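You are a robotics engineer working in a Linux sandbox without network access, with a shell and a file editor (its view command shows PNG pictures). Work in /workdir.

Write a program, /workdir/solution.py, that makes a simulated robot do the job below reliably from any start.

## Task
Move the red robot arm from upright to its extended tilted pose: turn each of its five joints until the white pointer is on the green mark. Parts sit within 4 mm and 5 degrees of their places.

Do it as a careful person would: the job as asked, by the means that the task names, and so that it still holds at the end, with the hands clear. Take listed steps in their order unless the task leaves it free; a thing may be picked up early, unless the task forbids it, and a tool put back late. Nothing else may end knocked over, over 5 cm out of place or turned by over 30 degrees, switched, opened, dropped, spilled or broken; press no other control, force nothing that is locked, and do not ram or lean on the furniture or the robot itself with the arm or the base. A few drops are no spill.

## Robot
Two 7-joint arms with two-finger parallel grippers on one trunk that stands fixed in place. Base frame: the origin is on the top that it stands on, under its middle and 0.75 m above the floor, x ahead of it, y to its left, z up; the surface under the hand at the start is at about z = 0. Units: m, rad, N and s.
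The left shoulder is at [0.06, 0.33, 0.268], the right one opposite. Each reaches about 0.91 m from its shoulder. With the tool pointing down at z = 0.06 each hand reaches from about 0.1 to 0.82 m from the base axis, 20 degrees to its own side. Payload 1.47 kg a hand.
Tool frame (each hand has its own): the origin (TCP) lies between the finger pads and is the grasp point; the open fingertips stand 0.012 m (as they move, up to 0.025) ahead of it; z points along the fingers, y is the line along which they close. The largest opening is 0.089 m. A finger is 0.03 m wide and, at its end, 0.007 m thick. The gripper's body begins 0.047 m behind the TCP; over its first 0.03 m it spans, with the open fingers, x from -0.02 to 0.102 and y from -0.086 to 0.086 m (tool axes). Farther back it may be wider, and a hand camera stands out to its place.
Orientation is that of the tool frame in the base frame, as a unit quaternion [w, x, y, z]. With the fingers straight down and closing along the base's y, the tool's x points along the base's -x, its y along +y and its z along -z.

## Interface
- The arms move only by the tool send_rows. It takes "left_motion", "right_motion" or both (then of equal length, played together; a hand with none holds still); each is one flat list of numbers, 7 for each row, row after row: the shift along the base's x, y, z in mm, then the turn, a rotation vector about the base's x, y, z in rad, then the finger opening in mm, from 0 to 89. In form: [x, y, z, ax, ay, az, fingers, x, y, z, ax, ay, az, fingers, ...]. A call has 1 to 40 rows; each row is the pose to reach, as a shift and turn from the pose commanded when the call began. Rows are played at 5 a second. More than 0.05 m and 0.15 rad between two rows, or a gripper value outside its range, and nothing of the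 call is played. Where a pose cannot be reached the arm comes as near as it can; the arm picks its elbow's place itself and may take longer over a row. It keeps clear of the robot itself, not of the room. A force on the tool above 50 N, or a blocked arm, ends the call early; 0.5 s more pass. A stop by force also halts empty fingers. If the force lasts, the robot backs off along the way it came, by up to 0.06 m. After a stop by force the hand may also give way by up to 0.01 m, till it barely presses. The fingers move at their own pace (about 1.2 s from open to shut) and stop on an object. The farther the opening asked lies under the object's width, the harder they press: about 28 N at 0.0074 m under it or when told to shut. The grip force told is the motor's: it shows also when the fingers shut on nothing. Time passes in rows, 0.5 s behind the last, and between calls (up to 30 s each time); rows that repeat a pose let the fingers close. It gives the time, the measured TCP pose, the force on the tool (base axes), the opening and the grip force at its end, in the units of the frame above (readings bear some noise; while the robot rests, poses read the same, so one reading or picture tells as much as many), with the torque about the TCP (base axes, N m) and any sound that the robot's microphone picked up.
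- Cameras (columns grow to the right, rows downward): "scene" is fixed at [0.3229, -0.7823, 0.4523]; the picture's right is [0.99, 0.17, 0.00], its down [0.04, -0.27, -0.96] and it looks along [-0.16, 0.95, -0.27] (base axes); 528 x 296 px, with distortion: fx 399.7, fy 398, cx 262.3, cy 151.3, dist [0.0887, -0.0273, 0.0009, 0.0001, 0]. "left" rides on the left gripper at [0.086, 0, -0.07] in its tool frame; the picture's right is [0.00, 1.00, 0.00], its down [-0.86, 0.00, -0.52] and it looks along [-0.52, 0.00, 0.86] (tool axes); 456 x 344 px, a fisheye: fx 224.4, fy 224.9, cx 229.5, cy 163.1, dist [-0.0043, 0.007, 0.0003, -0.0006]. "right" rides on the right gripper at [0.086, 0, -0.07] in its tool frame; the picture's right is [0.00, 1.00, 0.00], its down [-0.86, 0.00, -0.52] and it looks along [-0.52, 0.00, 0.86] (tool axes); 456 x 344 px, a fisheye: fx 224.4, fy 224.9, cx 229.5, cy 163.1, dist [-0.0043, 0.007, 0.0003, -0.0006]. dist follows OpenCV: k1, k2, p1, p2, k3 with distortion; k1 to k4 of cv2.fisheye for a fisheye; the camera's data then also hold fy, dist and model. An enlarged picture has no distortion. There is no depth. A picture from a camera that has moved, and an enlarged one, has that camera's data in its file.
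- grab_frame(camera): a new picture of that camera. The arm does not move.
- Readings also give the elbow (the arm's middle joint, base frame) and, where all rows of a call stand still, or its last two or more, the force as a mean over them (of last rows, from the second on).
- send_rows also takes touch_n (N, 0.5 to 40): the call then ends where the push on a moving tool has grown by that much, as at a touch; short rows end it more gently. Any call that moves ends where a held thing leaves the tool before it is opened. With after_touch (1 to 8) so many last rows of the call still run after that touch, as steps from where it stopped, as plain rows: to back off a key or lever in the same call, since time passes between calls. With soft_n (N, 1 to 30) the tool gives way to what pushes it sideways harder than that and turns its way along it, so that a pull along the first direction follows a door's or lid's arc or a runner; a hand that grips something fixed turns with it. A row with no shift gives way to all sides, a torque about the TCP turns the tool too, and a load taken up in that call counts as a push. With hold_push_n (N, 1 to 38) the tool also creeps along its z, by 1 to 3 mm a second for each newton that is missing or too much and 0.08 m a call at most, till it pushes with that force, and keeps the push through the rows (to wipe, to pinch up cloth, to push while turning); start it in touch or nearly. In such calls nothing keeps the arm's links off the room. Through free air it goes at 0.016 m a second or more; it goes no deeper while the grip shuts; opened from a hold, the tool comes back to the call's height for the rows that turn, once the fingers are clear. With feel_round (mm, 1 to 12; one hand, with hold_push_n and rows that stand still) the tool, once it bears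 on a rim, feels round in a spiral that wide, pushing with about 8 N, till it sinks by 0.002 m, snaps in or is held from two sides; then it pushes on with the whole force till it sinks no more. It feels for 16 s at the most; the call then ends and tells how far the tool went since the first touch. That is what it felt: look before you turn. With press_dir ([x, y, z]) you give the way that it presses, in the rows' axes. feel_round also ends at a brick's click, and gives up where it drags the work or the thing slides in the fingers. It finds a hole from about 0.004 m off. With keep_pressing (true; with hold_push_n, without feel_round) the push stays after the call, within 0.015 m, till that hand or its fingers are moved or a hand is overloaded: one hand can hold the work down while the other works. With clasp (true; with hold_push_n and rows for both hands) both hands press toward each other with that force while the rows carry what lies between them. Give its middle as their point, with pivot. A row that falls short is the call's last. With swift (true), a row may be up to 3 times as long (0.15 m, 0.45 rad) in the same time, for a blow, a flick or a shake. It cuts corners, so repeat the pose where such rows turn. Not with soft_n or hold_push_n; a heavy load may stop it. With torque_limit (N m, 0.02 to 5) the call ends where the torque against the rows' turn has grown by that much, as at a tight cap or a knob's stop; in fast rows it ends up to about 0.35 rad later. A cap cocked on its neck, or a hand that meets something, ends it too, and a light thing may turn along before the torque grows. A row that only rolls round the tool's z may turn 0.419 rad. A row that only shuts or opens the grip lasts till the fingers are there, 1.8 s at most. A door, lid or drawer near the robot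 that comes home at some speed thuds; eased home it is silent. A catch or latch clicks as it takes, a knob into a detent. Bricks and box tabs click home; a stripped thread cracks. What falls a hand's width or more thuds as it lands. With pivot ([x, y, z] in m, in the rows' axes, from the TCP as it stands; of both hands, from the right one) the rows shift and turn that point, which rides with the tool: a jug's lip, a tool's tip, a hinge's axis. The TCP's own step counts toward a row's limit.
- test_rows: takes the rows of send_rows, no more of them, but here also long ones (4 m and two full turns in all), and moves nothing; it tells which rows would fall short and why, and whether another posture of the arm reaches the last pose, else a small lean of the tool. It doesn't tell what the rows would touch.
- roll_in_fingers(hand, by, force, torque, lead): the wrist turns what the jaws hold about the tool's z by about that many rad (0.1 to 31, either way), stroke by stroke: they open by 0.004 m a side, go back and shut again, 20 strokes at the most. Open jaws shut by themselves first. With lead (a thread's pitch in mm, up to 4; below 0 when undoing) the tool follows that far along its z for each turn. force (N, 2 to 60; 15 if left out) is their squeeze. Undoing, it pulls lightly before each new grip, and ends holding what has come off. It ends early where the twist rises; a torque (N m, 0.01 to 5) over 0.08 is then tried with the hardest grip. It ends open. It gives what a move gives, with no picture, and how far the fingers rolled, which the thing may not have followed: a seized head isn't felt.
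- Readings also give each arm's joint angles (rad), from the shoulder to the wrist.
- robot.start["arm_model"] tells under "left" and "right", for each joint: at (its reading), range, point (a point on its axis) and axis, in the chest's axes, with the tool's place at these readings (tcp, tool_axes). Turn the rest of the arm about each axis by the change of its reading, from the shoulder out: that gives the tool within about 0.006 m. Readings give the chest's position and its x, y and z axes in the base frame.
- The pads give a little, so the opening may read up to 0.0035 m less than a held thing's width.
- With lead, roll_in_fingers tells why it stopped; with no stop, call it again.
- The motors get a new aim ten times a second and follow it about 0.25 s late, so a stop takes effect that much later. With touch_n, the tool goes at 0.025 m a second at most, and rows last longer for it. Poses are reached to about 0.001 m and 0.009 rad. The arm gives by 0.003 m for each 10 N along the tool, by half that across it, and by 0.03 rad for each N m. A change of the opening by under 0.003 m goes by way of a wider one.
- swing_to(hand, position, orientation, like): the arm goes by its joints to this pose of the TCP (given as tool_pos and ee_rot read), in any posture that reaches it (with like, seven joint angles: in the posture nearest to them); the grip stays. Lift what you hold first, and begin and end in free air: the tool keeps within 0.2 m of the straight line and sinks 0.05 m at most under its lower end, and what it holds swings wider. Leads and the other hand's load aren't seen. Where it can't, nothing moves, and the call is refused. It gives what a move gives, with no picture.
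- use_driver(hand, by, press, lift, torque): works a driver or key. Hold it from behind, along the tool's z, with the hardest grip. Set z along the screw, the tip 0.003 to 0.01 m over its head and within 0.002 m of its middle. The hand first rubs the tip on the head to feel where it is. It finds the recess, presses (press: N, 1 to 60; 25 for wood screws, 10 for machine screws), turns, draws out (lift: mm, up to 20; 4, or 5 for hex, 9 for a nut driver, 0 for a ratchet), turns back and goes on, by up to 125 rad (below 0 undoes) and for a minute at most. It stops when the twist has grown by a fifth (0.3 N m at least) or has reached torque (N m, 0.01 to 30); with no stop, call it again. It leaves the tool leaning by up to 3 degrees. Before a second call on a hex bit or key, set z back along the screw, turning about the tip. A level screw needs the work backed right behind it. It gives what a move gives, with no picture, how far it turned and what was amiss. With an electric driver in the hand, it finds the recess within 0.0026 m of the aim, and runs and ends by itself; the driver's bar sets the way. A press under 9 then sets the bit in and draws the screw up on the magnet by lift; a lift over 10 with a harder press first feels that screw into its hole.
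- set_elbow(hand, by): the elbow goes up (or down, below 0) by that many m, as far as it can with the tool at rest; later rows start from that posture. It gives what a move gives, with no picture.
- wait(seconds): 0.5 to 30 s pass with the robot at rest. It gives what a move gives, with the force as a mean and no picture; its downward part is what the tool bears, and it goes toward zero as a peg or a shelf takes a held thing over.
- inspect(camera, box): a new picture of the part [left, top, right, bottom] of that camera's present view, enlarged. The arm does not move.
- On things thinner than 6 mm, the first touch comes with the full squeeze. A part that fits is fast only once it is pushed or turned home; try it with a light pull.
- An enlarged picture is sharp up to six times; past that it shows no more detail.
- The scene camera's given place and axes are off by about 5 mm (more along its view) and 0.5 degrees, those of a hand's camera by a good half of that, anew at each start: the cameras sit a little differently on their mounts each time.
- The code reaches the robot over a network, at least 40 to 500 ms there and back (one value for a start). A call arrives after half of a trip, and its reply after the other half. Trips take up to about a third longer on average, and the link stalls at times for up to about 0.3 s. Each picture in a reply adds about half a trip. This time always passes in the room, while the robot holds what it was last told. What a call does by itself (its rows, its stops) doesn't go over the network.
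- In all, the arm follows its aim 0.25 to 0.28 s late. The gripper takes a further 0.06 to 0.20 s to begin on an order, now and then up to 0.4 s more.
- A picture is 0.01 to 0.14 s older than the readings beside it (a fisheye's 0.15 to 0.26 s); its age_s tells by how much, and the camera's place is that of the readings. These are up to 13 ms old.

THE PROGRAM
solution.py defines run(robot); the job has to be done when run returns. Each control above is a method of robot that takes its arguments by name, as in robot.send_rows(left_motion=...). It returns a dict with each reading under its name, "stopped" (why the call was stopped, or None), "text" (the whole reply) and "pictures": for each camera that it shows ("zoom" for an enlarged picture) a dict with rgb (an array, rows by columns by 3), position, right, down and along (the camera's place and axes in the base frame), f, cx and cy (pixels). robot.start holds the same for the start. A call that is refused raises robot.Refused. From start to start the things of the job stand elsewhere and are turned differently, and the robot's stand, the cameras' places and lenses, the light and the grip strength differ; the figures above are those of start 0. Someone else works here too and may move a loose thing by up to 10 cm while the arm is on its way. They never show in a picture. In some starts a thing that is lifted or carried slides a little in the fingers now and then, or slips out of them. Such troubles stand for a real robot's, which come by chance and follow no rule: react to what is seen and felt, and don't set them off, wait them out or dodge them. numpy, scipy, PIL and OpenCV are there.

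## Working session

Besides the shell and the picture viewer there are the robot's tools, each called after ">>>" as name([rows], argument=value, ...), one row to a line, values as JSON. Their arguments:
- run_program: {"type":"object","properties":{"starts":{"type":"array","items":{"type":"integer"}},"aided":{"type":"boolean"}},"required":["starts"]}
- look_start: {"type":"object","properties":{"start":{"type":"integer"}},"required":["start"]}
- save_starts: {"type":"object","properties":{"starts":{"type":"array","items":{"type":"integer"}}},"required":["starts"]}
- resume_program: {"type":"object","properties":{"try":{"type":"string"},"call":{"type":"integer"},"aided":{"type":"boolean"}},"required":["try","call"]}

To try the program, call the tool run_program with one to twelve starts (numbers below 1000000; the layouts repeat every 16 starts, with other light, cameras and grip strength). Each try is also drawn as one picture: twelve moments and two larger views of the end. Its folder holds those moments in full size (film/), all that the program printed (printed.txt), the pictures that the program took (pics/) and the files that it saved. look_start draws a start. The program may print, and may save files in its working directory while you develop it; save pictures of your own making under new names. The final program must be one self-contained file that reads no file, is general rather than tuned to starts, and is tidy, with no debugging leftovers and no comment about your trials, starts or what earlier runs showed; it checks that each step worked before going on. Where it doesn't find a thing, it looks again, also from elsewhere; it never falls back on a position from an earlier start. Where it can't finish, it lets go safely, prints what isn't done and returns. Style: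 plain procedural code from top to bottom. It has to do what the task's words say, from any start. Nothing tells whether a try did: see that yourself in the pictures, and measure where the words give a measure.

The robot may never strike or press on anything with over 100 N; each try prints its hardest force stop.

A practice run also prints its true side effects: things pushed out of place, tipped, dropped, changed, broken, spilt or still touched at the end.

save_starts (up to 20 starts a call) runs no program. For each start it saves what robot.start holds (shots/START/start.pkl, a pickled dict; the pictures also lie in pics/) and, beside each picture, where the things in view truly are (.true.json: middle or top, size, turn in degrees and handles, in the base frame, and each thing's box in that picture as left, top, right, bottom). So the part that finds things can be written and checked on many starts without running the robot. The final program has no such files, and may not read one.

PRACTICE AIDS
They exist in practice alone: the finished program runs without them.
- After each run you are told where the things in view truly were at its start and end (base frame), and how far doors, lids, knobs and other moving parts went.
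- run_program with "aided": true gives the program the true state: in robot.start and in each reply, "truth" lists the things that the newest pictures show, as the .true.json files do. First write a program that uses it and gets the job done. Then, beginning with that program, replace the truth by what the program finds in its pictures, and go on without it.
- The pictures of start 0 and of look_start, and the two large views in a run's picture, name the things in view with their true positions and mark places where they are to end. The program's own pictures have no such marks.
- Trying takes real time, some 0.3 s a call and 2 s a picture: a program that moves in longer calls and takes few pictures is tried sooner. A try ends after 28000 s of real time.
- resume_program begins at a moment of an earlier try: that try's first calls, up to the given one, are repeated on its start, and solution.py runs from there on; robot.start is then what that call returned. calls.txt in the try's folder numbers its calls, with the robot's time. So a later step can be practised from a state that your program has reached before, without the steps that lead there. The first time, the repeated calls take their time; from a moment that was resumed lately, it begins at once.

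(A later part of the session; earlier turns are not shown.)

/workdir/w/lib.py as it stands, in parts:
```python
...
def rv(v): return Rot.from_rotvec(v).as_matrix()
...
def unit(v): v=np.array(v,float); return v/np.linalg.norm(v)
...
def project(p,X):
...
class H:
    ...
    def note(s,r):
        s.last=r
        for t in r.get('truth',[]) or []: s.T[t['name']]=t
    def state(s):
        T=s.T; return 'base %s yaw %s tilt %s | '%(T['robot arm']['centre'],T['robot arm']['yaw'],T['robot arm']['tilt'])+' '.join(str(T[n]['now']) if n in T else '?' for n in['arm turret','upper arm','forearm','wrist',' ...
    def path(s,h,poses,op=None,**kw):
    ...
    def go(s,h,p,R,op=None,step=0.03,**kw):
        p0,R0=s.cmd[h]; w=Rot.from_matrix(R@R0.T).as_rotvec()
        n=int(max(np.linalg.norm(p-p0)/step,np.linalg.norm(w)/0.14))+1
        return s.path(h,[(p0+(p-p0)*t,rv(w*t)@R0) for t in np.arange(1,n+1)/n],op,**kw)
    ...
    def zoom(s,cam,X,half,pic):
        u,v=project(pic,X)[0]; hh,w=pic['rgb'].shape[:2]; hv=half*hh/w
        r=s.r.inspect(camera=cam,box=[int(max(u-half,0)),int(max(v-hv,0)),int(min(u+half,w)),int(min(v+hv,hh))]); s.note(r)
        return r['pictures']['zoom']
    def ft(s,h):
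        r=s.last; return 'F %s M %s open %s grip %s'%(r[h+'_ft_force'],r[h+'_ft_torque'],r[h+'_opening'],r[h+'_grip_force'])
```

View /workdir/w/m.png

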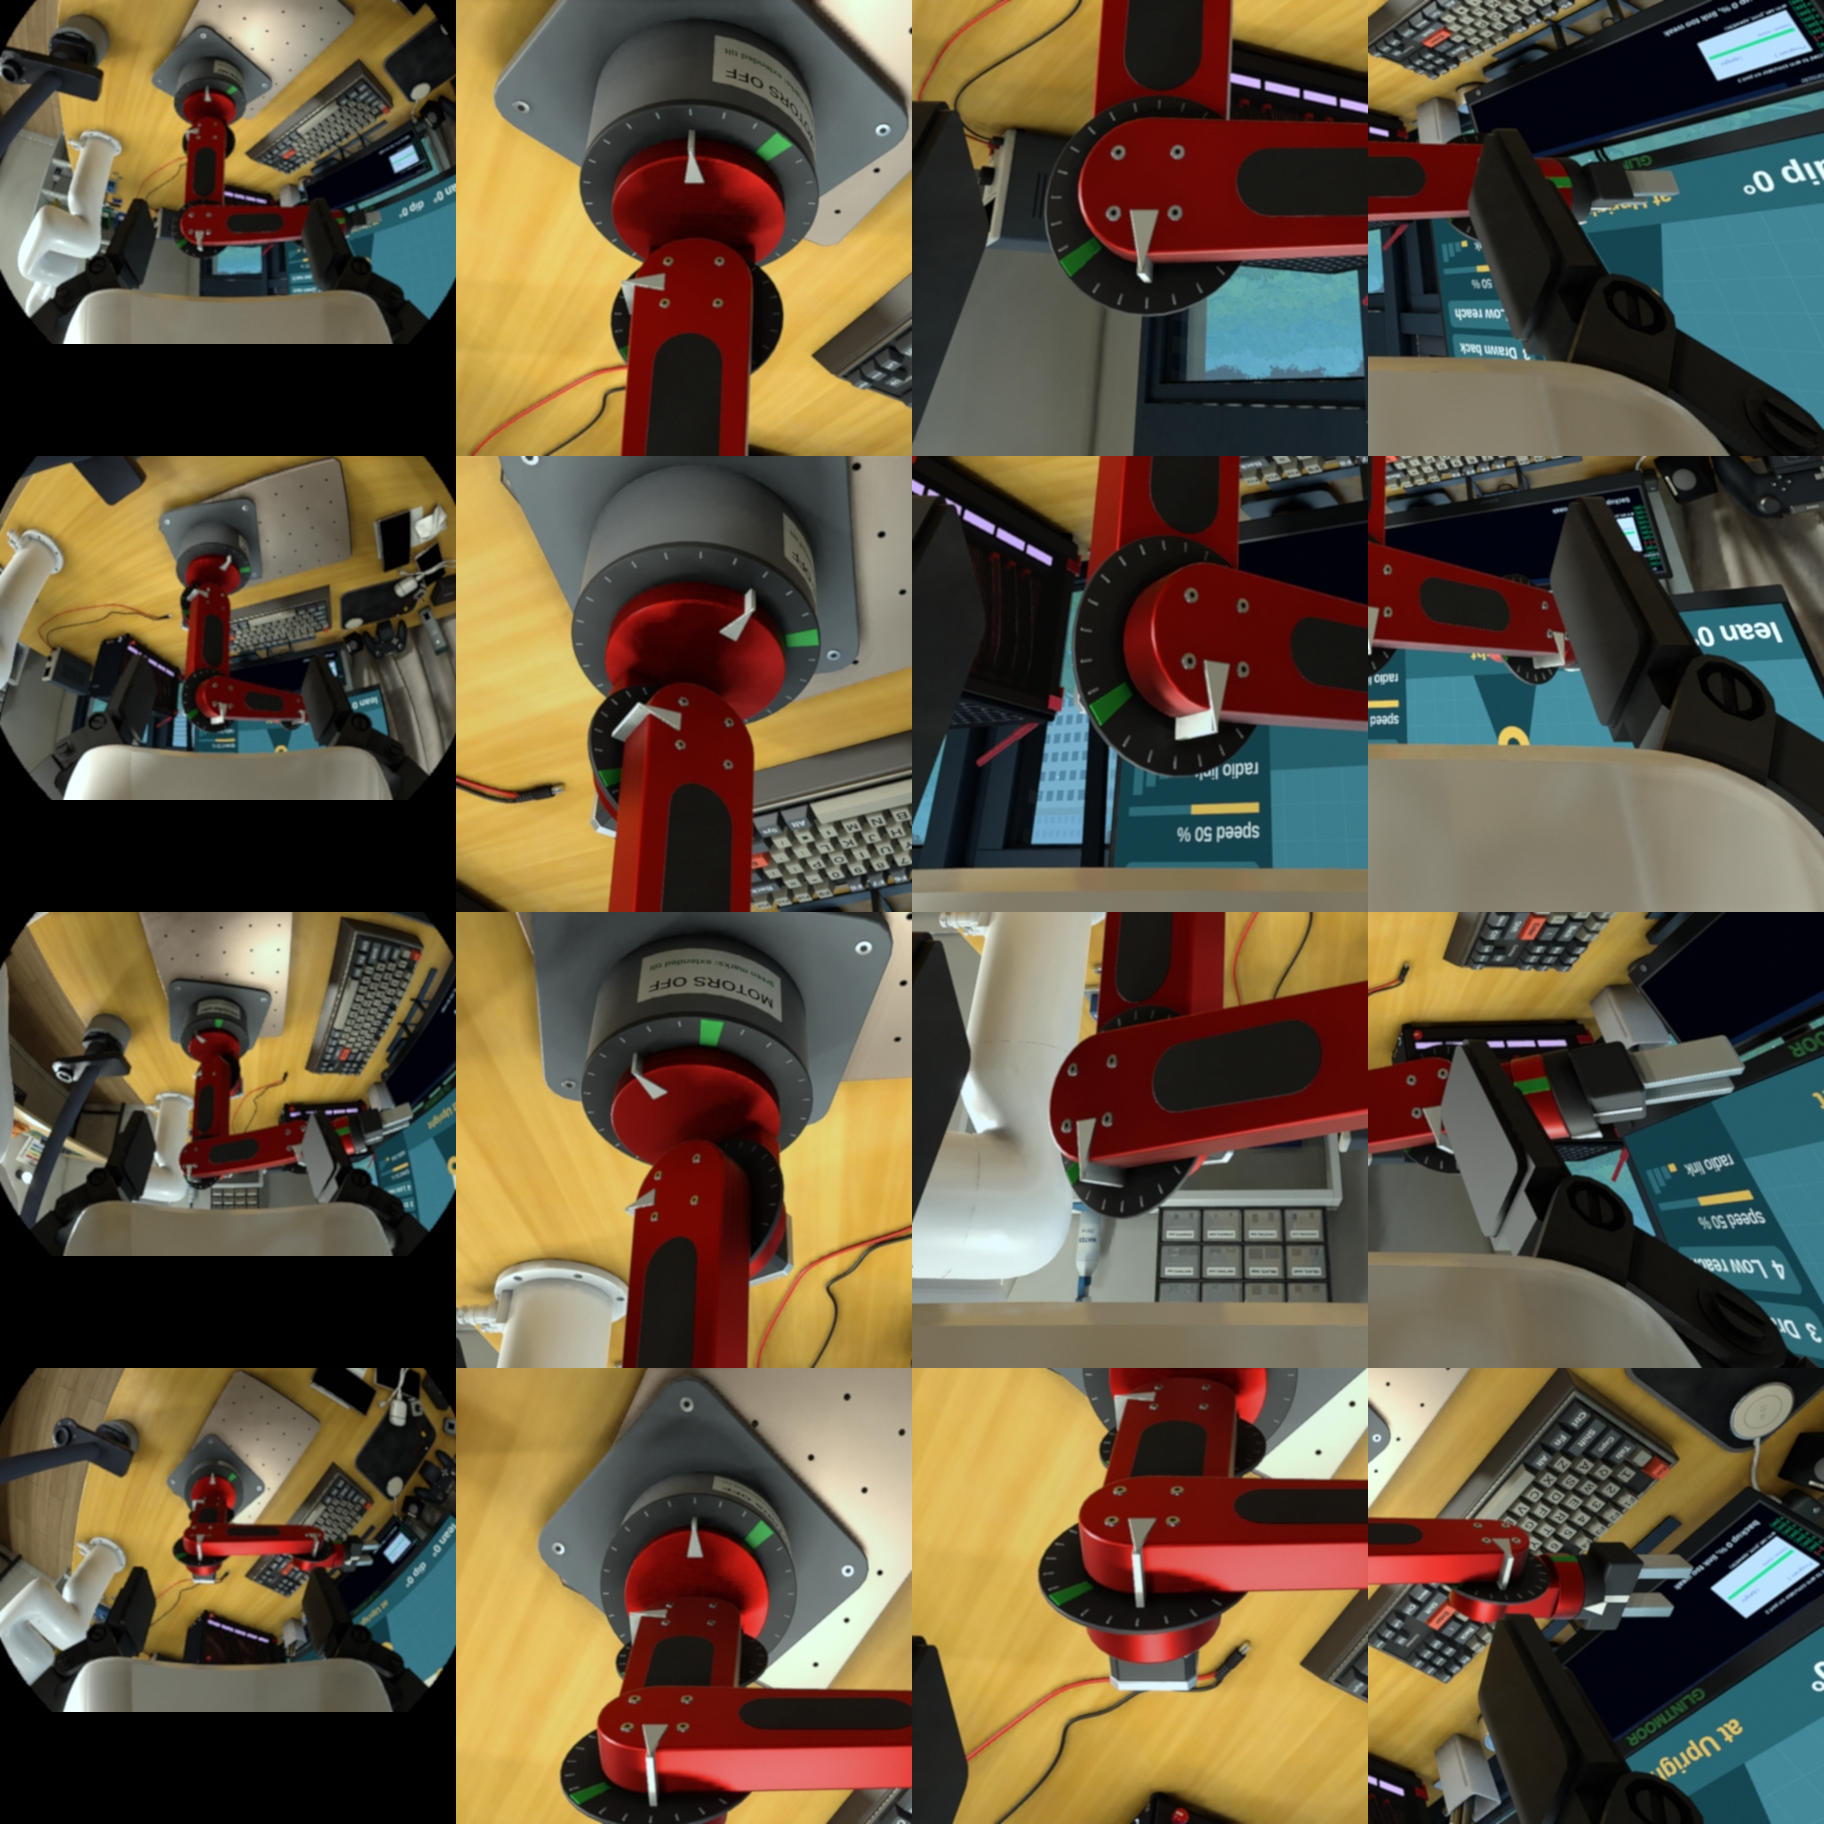

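```bash
cd /workdir; cat > w/rect.py <<'E'
import sys; sys.path.insert(0,'/workdir/w')
from lib import *
import cv2
def rect(p,O,a,b,ra,rb,s=4,grid=True):
    A,B=np.meshgrid(np.arange(ra[0]*s,ra[1]*s)/s,np.arange(rb[1]*s,rb[0]*s,-1)/s)
    X=O+A.reshape(-1,1)*a/1000+B.reshape(-1,1)*b/1000
    uv=project(p,X).astype(np.float32)
    im=cv2.remap(p['rgb'][...,::-1].copy(),uv[:,0].reshape(A.shape),uv[:,1].reshape(A.shape),cv2.INTER_CUBIC)
    im=(255*(im/255.)**0.7).astype(np.uint8)
    if grid:
        for x in range(-300,300,10):
            for y in range(-300,300,10):
                if ra[0]<=x<ra[1] and rb[0]<y<=rb[1]: cv2.circle(im,(int((x-ra[0])*s),int((rb[1]-y)*s)),2 if x%50==0 and y%50==0 else 1,(255,255,0),-1)
    return im
def ray(p,uv):
    return unit(p['along']+(uv[0]-p['cx'])/p['f']*p['right']+(uv[1]-p['cy'])/p['f']*p['down'])
def tri(obs):
    A=0;b=0
    for p,uv in obs:
        d=ray(p,uv); M=np.eye(3)-np.outer(d,d); A=A+M; b=b+M@p['position']
    X=np.linalg.solve(A,b)
    return X,[float(np.linalg.norm(np.cross(X-p['position'],ray(p,uv)))*1000) for p,uv in obs]
E
cat > w/t1.py <<'E'
from rect import *
o,T=pickle.load(open('runs/004_start1/views.pkl','rb'))
hd=np.radians(30.5); u=np.array([np.cos(hd),np.sin(hd),0]); v=np.array([-u[1],u[0],0]); z=np.array([0,0,1.])
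O=np.array([0.24,0.019,0.016]); R=np.c_[u,v,z]
def m(r,c,x,y): return (o[5*r+1+c],(x-456*c,y-456*r))
def show(n,*obs):
    X,e=tri(obs); print(n,np.round((X-O)@R*1000,1),np.round(e,1))
show('el screw1',m(0,2,1118,152),m(1,2,1190,595),m(2,2,1073,1069),m(3,2,1117,1490))
show('el screw2',m(0,2,1177,152),m(1,2,1242,605),m(2,2,1112,1061),m(3,2,1177,1490))
show('el screw3',m(0,2,1113,213),m(1,2,1189,660),m(2,2,1067,1120),m(3,2,1113,1511))
show('el screw4',m(0,2,1175,212),m(1,2,1242,669),m(2,2,1108,1119),m(3,2,1178,1511))
show('el green',m(0,2,1080,258),m(1,2,1110,703),m(3,2,1070,1592))
show('sh screw1',m(0,1,668,261),m(1,1,684,701),m(2,1,658,1175),m(3,1,655,1609))
show('sh screw2',m(0,1,719,261),m(1,1,728,722),m(2,1,696,1158),m(3,1,711,1610))
show('sh screw3',m(0,1,664,302),m(1,1,681,745),m(2,1,654,1216))
show('sh screw4',m(0,1,717,303),m(1,1,727,765),m(2,1,694,1200),m(3,1,711,1623))
show('base green',m(0,1,773,146),m(1,1,802,638),m(2,1,711,1032),m(3,1,760,1532))
show('plate screw a',m(0,1,883,130),m(1,1,833,655),m(2,1,864,948),m(3,1,847,1570))
show('plate screw b',m(0,1,521,107),m(2,1,568,1084),m(3,1,559,1548))
show('base ptr',m(0,1,694,183),m(1,1,726,635),m(2,1,660,1096),m(3,1,695,1556))
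show('sh green',m(0,1,624,353),m(1,1,607,777))
E
cd w; PYTHONPATH=. python -c "
import os; os.chdir('..'); exec(open('w/t1.py').read())" 2>&1 | tail -1; cd ..; PYTHONPATH=w python w/t1.py
```

```text
ModuleNotFoundError: No module named 'cv2'Traceback (most recent call last):
  File "/workdir/w/t1.py", line 1, in <module>
    from rect import *
  File "/workdir/w/rect.py", line 3, in <module>
    import cv2
ModuleNotFoundError: No module named 'cv2'
```

```bash
cd /workdir; python w/t1.py
```

```text
el screw1 [ -8.7  30.9 245.3] [0.5 0.5 0.5 0.7]
el screw2 [  8.8  31.1 245.3] [0.4 0.6 0.6 0.7]
el screw3 [ -8.   32.4 261.8] [1.2 0.6 1.1 0.7]
el screw4 [  9.4  32.3 262.3] [0.6 1.  0.1 1.4]
el green [-20.2  12.1 271.4] [0.5 0.6 0.2]
sh screw1 [-12.1   9.3 116.5] [2.1 3.  1.2 5.8]
sh screw2 [ 10.9   8.8 116.2] [0.5 1.5 1.3 2.4]
sh screw3 [ -9.9  11.4 138.5] [0.2 0.2 0.1]
sh screw4 [ 11.2  10.1 138.2] [0.2 0.5 0.7 0.9]
base green [34.2 32.6 74.1] [0.3 0.6 0.4 0.8]
plate screw a [90.5 -8.  18.6] [0.4 0.7 0.4 0.7]
plate screw b [-87.8   6.1  18.8] [0.1 0.8 0.8]
base ptr [ 0.5 24.1 86.2] [0.6 1.  0.5 0.6]
sh green [-28.6  -9.7 149.1] [0.6 0.6]
```

```bash
cd /workdir; cat >> w/lib.py <<'E'
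def T4(R=np.eye(3),p=(0,0,0)):
    M=np.eye(4); M[:3,:3]=R; M[:3,3]=p; return M
def links(B,q):
    "frames (u,v,z) of turret, upper, fore, wrist, gripper; q in degrees"
    q=np.radians(q); F=[B@T4(rv([0,0,q[0]]))]
    F.append(F[-1]@T4(rv([0,-q[1],0]),(0,0,.125))); F.append(F[-1]@T4(rv([0,-q[2],0]),(0,0,.13)))
    F.append(F[-1]@T4(rv([0,-q[3],0]),(.12,0,0))); F.append(F[-1]@T4(rv([-q[4],0,0]),(.044,0,0)))
    return F
def truth_state(T):
    q=[T[n]['now'] if n in T else 45. for n in['arm turret','upper arm','forearm','wrist','gripper']]
    S,E,W,G=[np.array(T[n]['pivot']) for n in['upper arm','forearm','wrist','gripper']]
    from scipy.optimize import least_squares
    c=np.array(T['robot arm']['centre'])
    def mk(x): return T4(rv([x[3],x[4],0])@rv([0,0,x[5]]),x[:3])
    def res(x):
        B=mk(x); F=links(B,q)
        r=[F[i+1][:3,3]-P for i,P in enumerate([S,E,W,G])]+[(B@[0,0,.035,1])[:3]-c,(-F[1][:3,1]-T['upper arm']['axis'])*0.1]
        r+=[(F[2]@[.06,.023,0,1])[:3]-T['forearm']['handles'][0],(F[1]@[0,0,.065,1])[:3]-T['upper arm']['handles'][0]]
        return np.concatenate(r)
    x=least_squares(res,[*c,0,0,np.radians(T['robot arm']['yaw']-180)]).x
    return mk(x),np.array(q)
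E
cat > solution.py <<'E'
import sys,time; sys.path.insert(0,'/workdir/w')
from lib import *
def run(robot):
    s=H(robot); T=s.T; B,q=truth_state(T); h='right'
    def look(tag):
        f=s.ft(h); s.note(robot.grab_frame(camera='scene')); print(tag,f,s.state())
    def pose(q,G,k,up=0):
        M=links(B,q)[k]@G@T4(p=(0,0,-up)); return M[:3,3],M[:3,:3]
    def turn(q0,q1,G,k,n=8,**kw):
        s.path(h,[pose(q0+(q1-q0)*t,G,k) for t in np.arange(1,n+1)/n]+[pose(q1,G,k)]*0,**kw)
    D=np.diag([-1.,1,-1])
    s.go('left',np.array([0.3,0.4,0.45]),s.cmd['left'][1])
    G=T4(D,(.062,.023,0.0))
    s.go(h,s.cmd[h][0]*[1,1,0]+[0,0,0.42],s.cmd[h][1])
    s.go(h,*pose(q,G,2,0.1),op=45); s.go(h,*pose(q,G,2),step=0.015); look('down')
    s.path(h,[s.cmd[h]],op=0); look('shut')
    robot.grab_frame(camera=h)
    for d in [(-5,0,0),(-20,0,0),(-20,0,0),(0,0,5),(0,0,15),(0,-5,0),(0,-15,0),(0,-10,15),(0,-10,15)]:
        q1=q+np.r_[d,0,0]; turn(q,q1,G,2,n=6); q=q1; look(str(q))
    s.path(h,[s.cmd[h]],op=45); look('open')
    s.go(h,*pose(q,G,2,0.1)); look('up')
    G=T4(D,(.02,0,0.0))
    s.go(h,*pose(q,G,4,0.1),op=60); s.go(h,*pose(q,G,4),step=0.015); look('down')
    s.path(h,[s.cmd[h]],op=0); look('shut')
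    for d in [(0,-10),(0,-15),(0,25),(0,20),(-5,0),(-15,0),(-15,0),(0,20)]:
        q1=q+np.r_[0,0,0,d]; turn(q,q1,G,4,n=6); q=q1; look(str(q))
    s.path(h,[s.cmd[h]],op=60); look('open')
    s.go(h,*pose(q,G,4,0.1)); look('up')
E
```

```text
(no output)
```

>>> run_program(starts=[1], aided=true)

```text
start 1: the program crashed; ended at 54 s after 50 calls; force stops 0; side effects: arm gripper is still touched; monitor is still touched; picture: runs/005_start1/film.png
truly, at the start (base frame, m): robot arm middle [0.24, 0.019, 0.051], turned 165.0 degrees; gripper middle [0.397, 0.111, 0.27], turned to -0.0 degrees (shut -30.0, open 150.0); wrist middle [0.354, 0.088, 0.27], turned to -0.1 degrees (shut -90.0, open 60.0); forearm middle [0.276, 0.067, 0.271], turned to -0.4 degrees (shut -30.0, open 80.0); upper arm middle [0.24, 0.018, 0.21], turned to -0.0 degrees (shut -70.0, open 25.0); monitor middle [0.624, 0.027, 0.347], turned to 0.0 degrees (shut -12.0, open 12.0); arm turret middle [0.249, 0.003, 0.121], turned to 45.0 degrees (shut -100.0, open 100.0); upper door latch middle [0.429, -0.365, 0.184], turned to 0.0 degrees (shut 0.0, open 90.0); ctrl key middle [0.471, 0.171, 0.03], slid to -0.0 (shut 0.0, open 0.004); function key middle [0.471, 0.147, 0.03], slid to -0.0 (shut 0.0, open 0.004); alt key middle [0.471, 0.123, 0.03], slid to -0.0 (shut 0.0, open 0.004); shift key middle [0.49, 0.161, 0.032], slid to -0.0 (shut 0.0, open 0.004); letter z key middle [0.49, 0.13, 0.032], slid to -0.0 (shut 0.0, open 0.004); letter x key middle [0.49, 0.111, 0.032], slid to -0.0 (shut 0.0, open 0.004); caps lock key middle [0.509, 0.166, 0.033], slid to -0.0 (shut 0.0, open 0.004); letter a key middle [0.509, 0.14, 0.033], slid to -0.0 (shut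 0.0, open 0.004)
truly, at the end (base frame, m): robot arm middle [0.241, 0.018, 0.051], turned 166.0 degrees; gripper middle [0.479, -0.049, 0.232], turned to 20.3 degrees (shut -30.0, open 150.0); wrist middle [0.436, -0.036, 0.25], turned to -22.9 degrees (shut -90.0, open 60.0); forearm middle [0.367, 0.006, 0.252], turned to 34.2 degrees (shut -30.0, open 80.0); monitor middle [0.624, 0.029, 0.347], turned to -2.3 degrees (shut -12.0, open 12.0); quote key middle [0.51, -0.051, 0.033], slid to -0.0 (shut 0.0, open 0.004); semicolon key middle [0.51, -0.032, 0.033], slid to -0.0 (shut 0.0, open 0.004); open bracket key middle [0.529, -0.046, 0.034], slid to -0.0 (shut 0.0, open 0.004); slash key middle [0.491, -0.041, 0.032], slid to -0.0 (shut 0.0, open 0.004); letter p key middle [0.529, -0.027, 0.034], slid to -0.0 (shut 0.0, open 0.004); close bracket key middle [0.529, -0.065, 0.034], slid to -0.0 (shut 0.0, open 0.004); dot key middle [0.491, -0.022, 0.032], slid to -0.0 (shut 0.0, open 0.004); letter l key middle [0.51, -0.013, 0.033], slid to -0.0 (shut 0.0, open 0.004); enter key middle [0.51, -0.082, 0.033], slid to -0.0 (shut 0.0, open 0.004); minus key middle [0.548, -0.036, 0.036], slid to -0.0 (shut 0.0, open 0.004); equals key middle [0.548, -0.055, 0.036], slid to -0.0 (shut 0.0, open 0.004)
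truly, parts that move: gripper turns from -30 (shut) to 150 (open) degrees: -0 at the start, -24.4 to 20.7 on the way, 20.3 at the end; wrist turns from -90 (shut) to 60 (open) degrees: -0.1 at the start, -22.9 to 1.8 on the way, -22.9 at the end; forearm turns from -30 (shut) to 80 (open) degrees: -0.4 at the start, -0.5 to 35.2 on the way, 34.2 at the end; upper arm turns from -70 (shut) to 25 (open) degrees: -0 at the start, -34.5 to -0 on the way, -34.5 at the end; monitor turns from -12 (shut) to 12 (open) degrees: 0 at the start, -2.3 to 0 on the way, -2.3 at the end; arm turret turns from -100 (shut) to 100 (open) degrees: 45 at the start, 0.2 to 45.1 on the way, 1 at the end; upper door latch turns from 0 (shut) to 90 (open) degrees: 0 at the start, 0 to 0 on the way, 0 at the end; ctrl key slides from 0 (shut) to 4 (open) mm: -0 at the start, -0 to -0 on the way, -0 at the end
1 grip 0.1 base [0.241, 0.018, 0.051] yaw 166.0 tilt 0 | 1.0 -34.4 35.2 -0.9 -0.0
shut F [-0.1, 0.0, 1.0] M [0.02, 0.01, 0.02] open 0.0444 grip 22.0 base [0.241, 0.017, 0.051] yaw 166.0 tilt 0 | 1.0 -34.4 35.2 -1.2 0.1
[  0.  -40.   49.6  -0.1 -10. ] F [-1.2, 0.8, 0.3] M [-0.02, -0.1, -0.04] open 0.0444 grip 21.1 base [0.241, 0.017, 0.051] yaw 166.0 tilt 1 | 1.0 -34.4 35.2 -0.1 -9.5
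[  0.  -40.   49.6  -0.1 -25. ] F [1.8, 1.2, 0.4] M [0.03, 0.05, -0.29] open 0.0444 grip 21.4 base [0.241, 0.017, 0.051] yaw 166.0 tilt 1 | 1.0 -34.4 35.2 1.8 -24.4
[  0.  -40.   49.6  -0.1   0. ] F [-1.3, -0.2, 0.5] M [0.05, 0.15, 0.19] open 0.0444 grip 21.9 base [0.241, 0.017, 0.051] yaw 166.0 tilt 0 | 1.0 -34.4 34.7 0.1 -0.1
[  0.  -40.   49.6  -0.1  20. ] F [-0.6, 0.1, -1.1] M [0.01, 0.13, 0.35] open 0.0444 grip 21.4 base [0.241, 0.018, 0.051] yaw 166.0 tilt 0 | 1.0 -34.5 34.7 1.6 20.1
[  0.  -40.   49.6  -5.1  20. ] F [-0.6, -0.6, 0.8] M [0.03, 0.05, 0.29] open 0.0444 grip 21.7 base [0.241, 0.018, 0.051] yaw 166.0 tilt 0 | 1.0 -34.5 34.6 -2.0 20.3
[  0.  -40.   49.6 -20.1  20. ] F [7.3, -1.9, 0.1] M [0.02, -0.02, 0.09] open 0.0444 grip 22.0 base [0.241, 0.018, 0.051] yaw 166.0 tilt 0 | 1.0 -34.5 34.3 -16.4 20.6
STOPPED stopped in row 3 (right hand): the arm was blocked (hand on something outside); the commanded pose is now the measured one
[  0.  -40.   49.6 -35.1  20. ] F [6.9, -3.0, 0.7] M [-0.02, 0.0, 0.1] open 0.0444 grip 21.4 base [0.241, 0.018, 0.051] yaw 166.0 tilt 0 | 1.0 -34.5 34.2 -22.9 20.4
Traceback (most recent call last):
  File "solution.py", line 26, in run
    q1=q+np.r_[0,0,0,d]; turn(q,q1,G,4,n=6); q=q1; look(str(q))
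                         ~~~~^^^^^^^^^^^^^^
  File "solution.py", line 10, in turn
    s.path(h,[pose(q0+(q1-q0)*t,G,k) for t in np.arange(1,n+1)/n]+[pose(q1,G,k)]*0,**kw)
    ~~~~~~^^^^^^^^^^^^^^^^^^^^^^^^^^^^^^^^^^^^^^^^^^^^^^^^^^^^^^^^^^^^^^^^^^^^^^^^^^^^^^
  File "/workdir/w/lib.py", line 44, in path
    r=s.r.send_rows(**{h+'_motion':[float(x) for x in rows]},**kw); s.note(r)
Refused: row 1 steps farther than a row can; nothing moved
```

```bash
cd /workdir; head -14 runs/005_start1/printed.txt
```

```text
down F [0.8, 0.0, 0.1] M [0.01, -0.01, -0.03] open 0.0446 grip 0.0 base [0.24, 0.019, 0.051] yaw 165.0 tilt 0 | 45.0 -0.0 -0.4 -0.1 -0.0
shut F [0.6, -1.3, -0.4] M [0.0, 0.02, 0.01] open 0.0178 grip 22.3 base [0.24, 0.019, 0.051] yaw 165.0 tilt 0 | 45.1 -0.0 -0.4 -0.2 0.0
[40.   0.  -0.4 -0.1  0. ] F [-2.0, -0.7, -0.1] M [0.01, 0.02, 0.2] open 0.0178 grip 22.1 base [0.24, 0.019, 0.051] yaw 165.0 tilt 0 | 40.8 -0.0 -0.4 -0.2 -0.0
[20.   0.  -0.4 -0.1  0. ] F [-3.2, 0.1, 0.2] M [0.08, 0.03, 0.22] open 0.0178 grip 22.3 base [0.24, 0.019, 0.051] yaw 165.0 tilt 0 | 20.8 -0.1 -0.5 -0.3 -0.0
[ 0.   0.  -0.4 -0.1  0. ] F [-2.0, 1.2, 0.8] M [0.17, -0.13, 0.23] open 0.0178 grip 21.7 base [0.24, 0.019, 0.051] yaw 165.0 tilt 0 | 0.8 -0.1 -0.5 -0.4 -0.0
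[ 0.   0.   4.6 -0.1  0. ] F [-2.9, 0.8, -5.1] M [0.01, 0.15, -0.03] open 0.0178 grip 21.6 base [0.24, 0.019, 0.051] yaw 165.0 tilt 0 | 0.4 -0.1 2.1 -0.5 -0.0
[ 0.   0.  19.6 -0.1  0. ] F [-3.8, -1.0, -6.9] M [0.01, 0.12, 0.0] open 0.0178 grip 21.4 base [0.24, 0.019, 0.051] yaw 165.0 tilt 0 | 0.2 -0.1 16.8 -0.5 -0.0
[ 0.  -5.  19.6 -0.1  0. ] F [-8.3, -1.7, -4.7] M [0.1, 0.12, -0.01] open 0.0178 grip 21.6 base [0.24, 0.019, 0.051] yaw 165.0 tilt 0 | 0.5 -3.9 16.8 -0.6 -0.0
[  0.  -20.   19.6  -0.1   0. ] F [-9.3, -2.7, -0.6] M [0.14, 0.29, 0.19] open 0.0178 grip 21.8 base [0.24, 0.019, 0.051] yaw 165.0 tilt 1 | 1.1 -18.4 16.8 -0.7 -0.0
[  0.  -30.   34.6  -0.1   0. ] F [-12.4, -2.8, -2.5] M [0.36, 0.33, 0.36] open 0.0178 grip 21.8 base [0.24, 0.018, 0.051] yaw 165.0 tilt 1 | 1.1 -26.3 26.2 -0.8 -0.0
[  0.  -40.   49.6  -0.1   0. ] F [-13.1, -2.7, -3.1] M [0.32, 0.29, 0.61] open 0.0183 grip 21.9 base [0.241, 0.017, 0.051] yaw 166.0 tilt 1 | 1.1 -34.3 35.2 -0.8 -0.0
open F [-1.0, 0.8, 0.6] M [0.04, 0.01, 0.0] open 0.0457 grip 0.0 base [0.241, 0.018, 0.051] yaw 166.0 tilt 0 | 1.0 -34.4 35.2 -0.9 -0.0
up F [1.2, 0.1, 0.1] M [-0.03, -0.01, 0.0] open 0.0457 grip 0.0 base [0.241, 0.018, 0.051] yaw 166.0 tilt 0 | 1.0 -34.4 35.2 -0.9 -0.0
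down F [0.6, 0.2, 0.2] M [-0.01, -0.01, -0.03] open 0.0601 grip 0.1 base [0.241, 0.018, 0.051] yaw 166.0 tilt 0 | 1.0 -34.4 35.2 -0.9 -0.0
```

View /workdir/runs/005_start1/film.png

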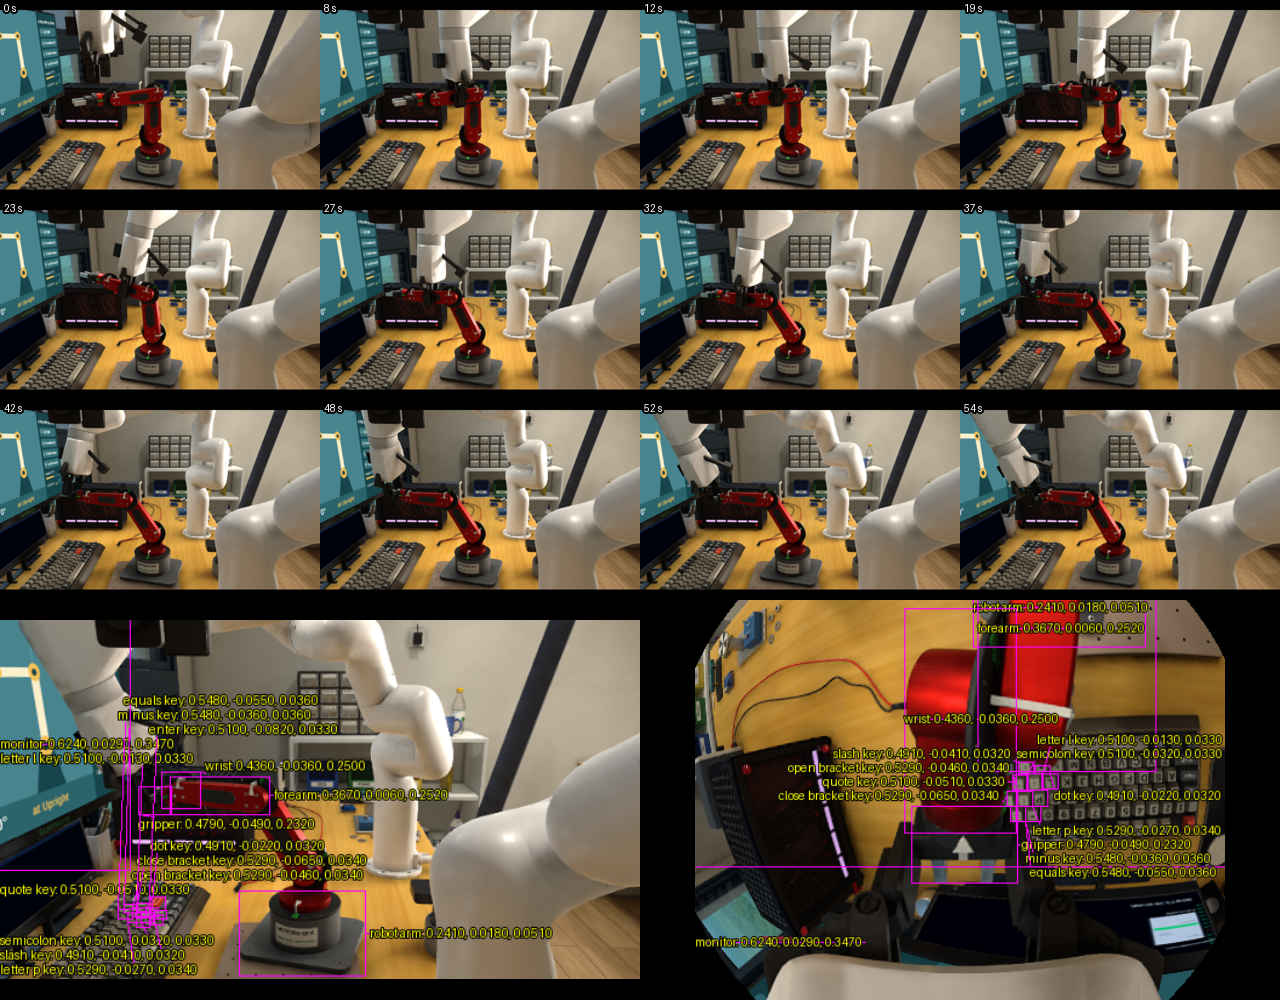

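```bash
cd /workdir; cat >> w/rect.py <<'E'
import json,glob
def load(f):
    p=json.load(open(f.replace('.png','.json')))
    for k in('position','right','down','along','dist'):
        if k in p: p[k]=np.array(p[k])
    p['rgb']=cv2.imread(f)[...,::-1].copy(); return p
def truth(i):
    T={}
    for c in ['scene','left','right']:
        for t in json.load(open(f'/workdir/shots/{i%16}/pics/000_{c}.true.json'))['things']: T[t['name']]=t
    return T
E
cat > w/t2.py <<'E'
from rect import *
rows=[]
for st,vs in((14,(0.011,0.031,0.0,0.013)),(8,(-0.045,-0.012,0.0,-0.012))):
    B,q=truth_state(truth(st)); F=links(B,q); P=[load(f) for f in sorted(glob.glob(f'runs/003_start{st}/pics/*zoom.png'))]
    M=F[0]; O=M[:3,3]; u,v,z=M[:3,:3].T
    a=rect(P[1],O+v*vs[0],u,z,(-50,50),(75,185),5)
    b=rect(P[2],O+v*vs[1],u,z,(-50,100),(200,310),5)
    c=rect(P[3],O+v*vs[2],u,z,(80,230),(200,310),5)
    rows.append(np.hstack([a,b,c]))
cv2.imwrite('w/m.png',np.vstack(rows))
E
python w/t2.py
```

```text
(no output)
```

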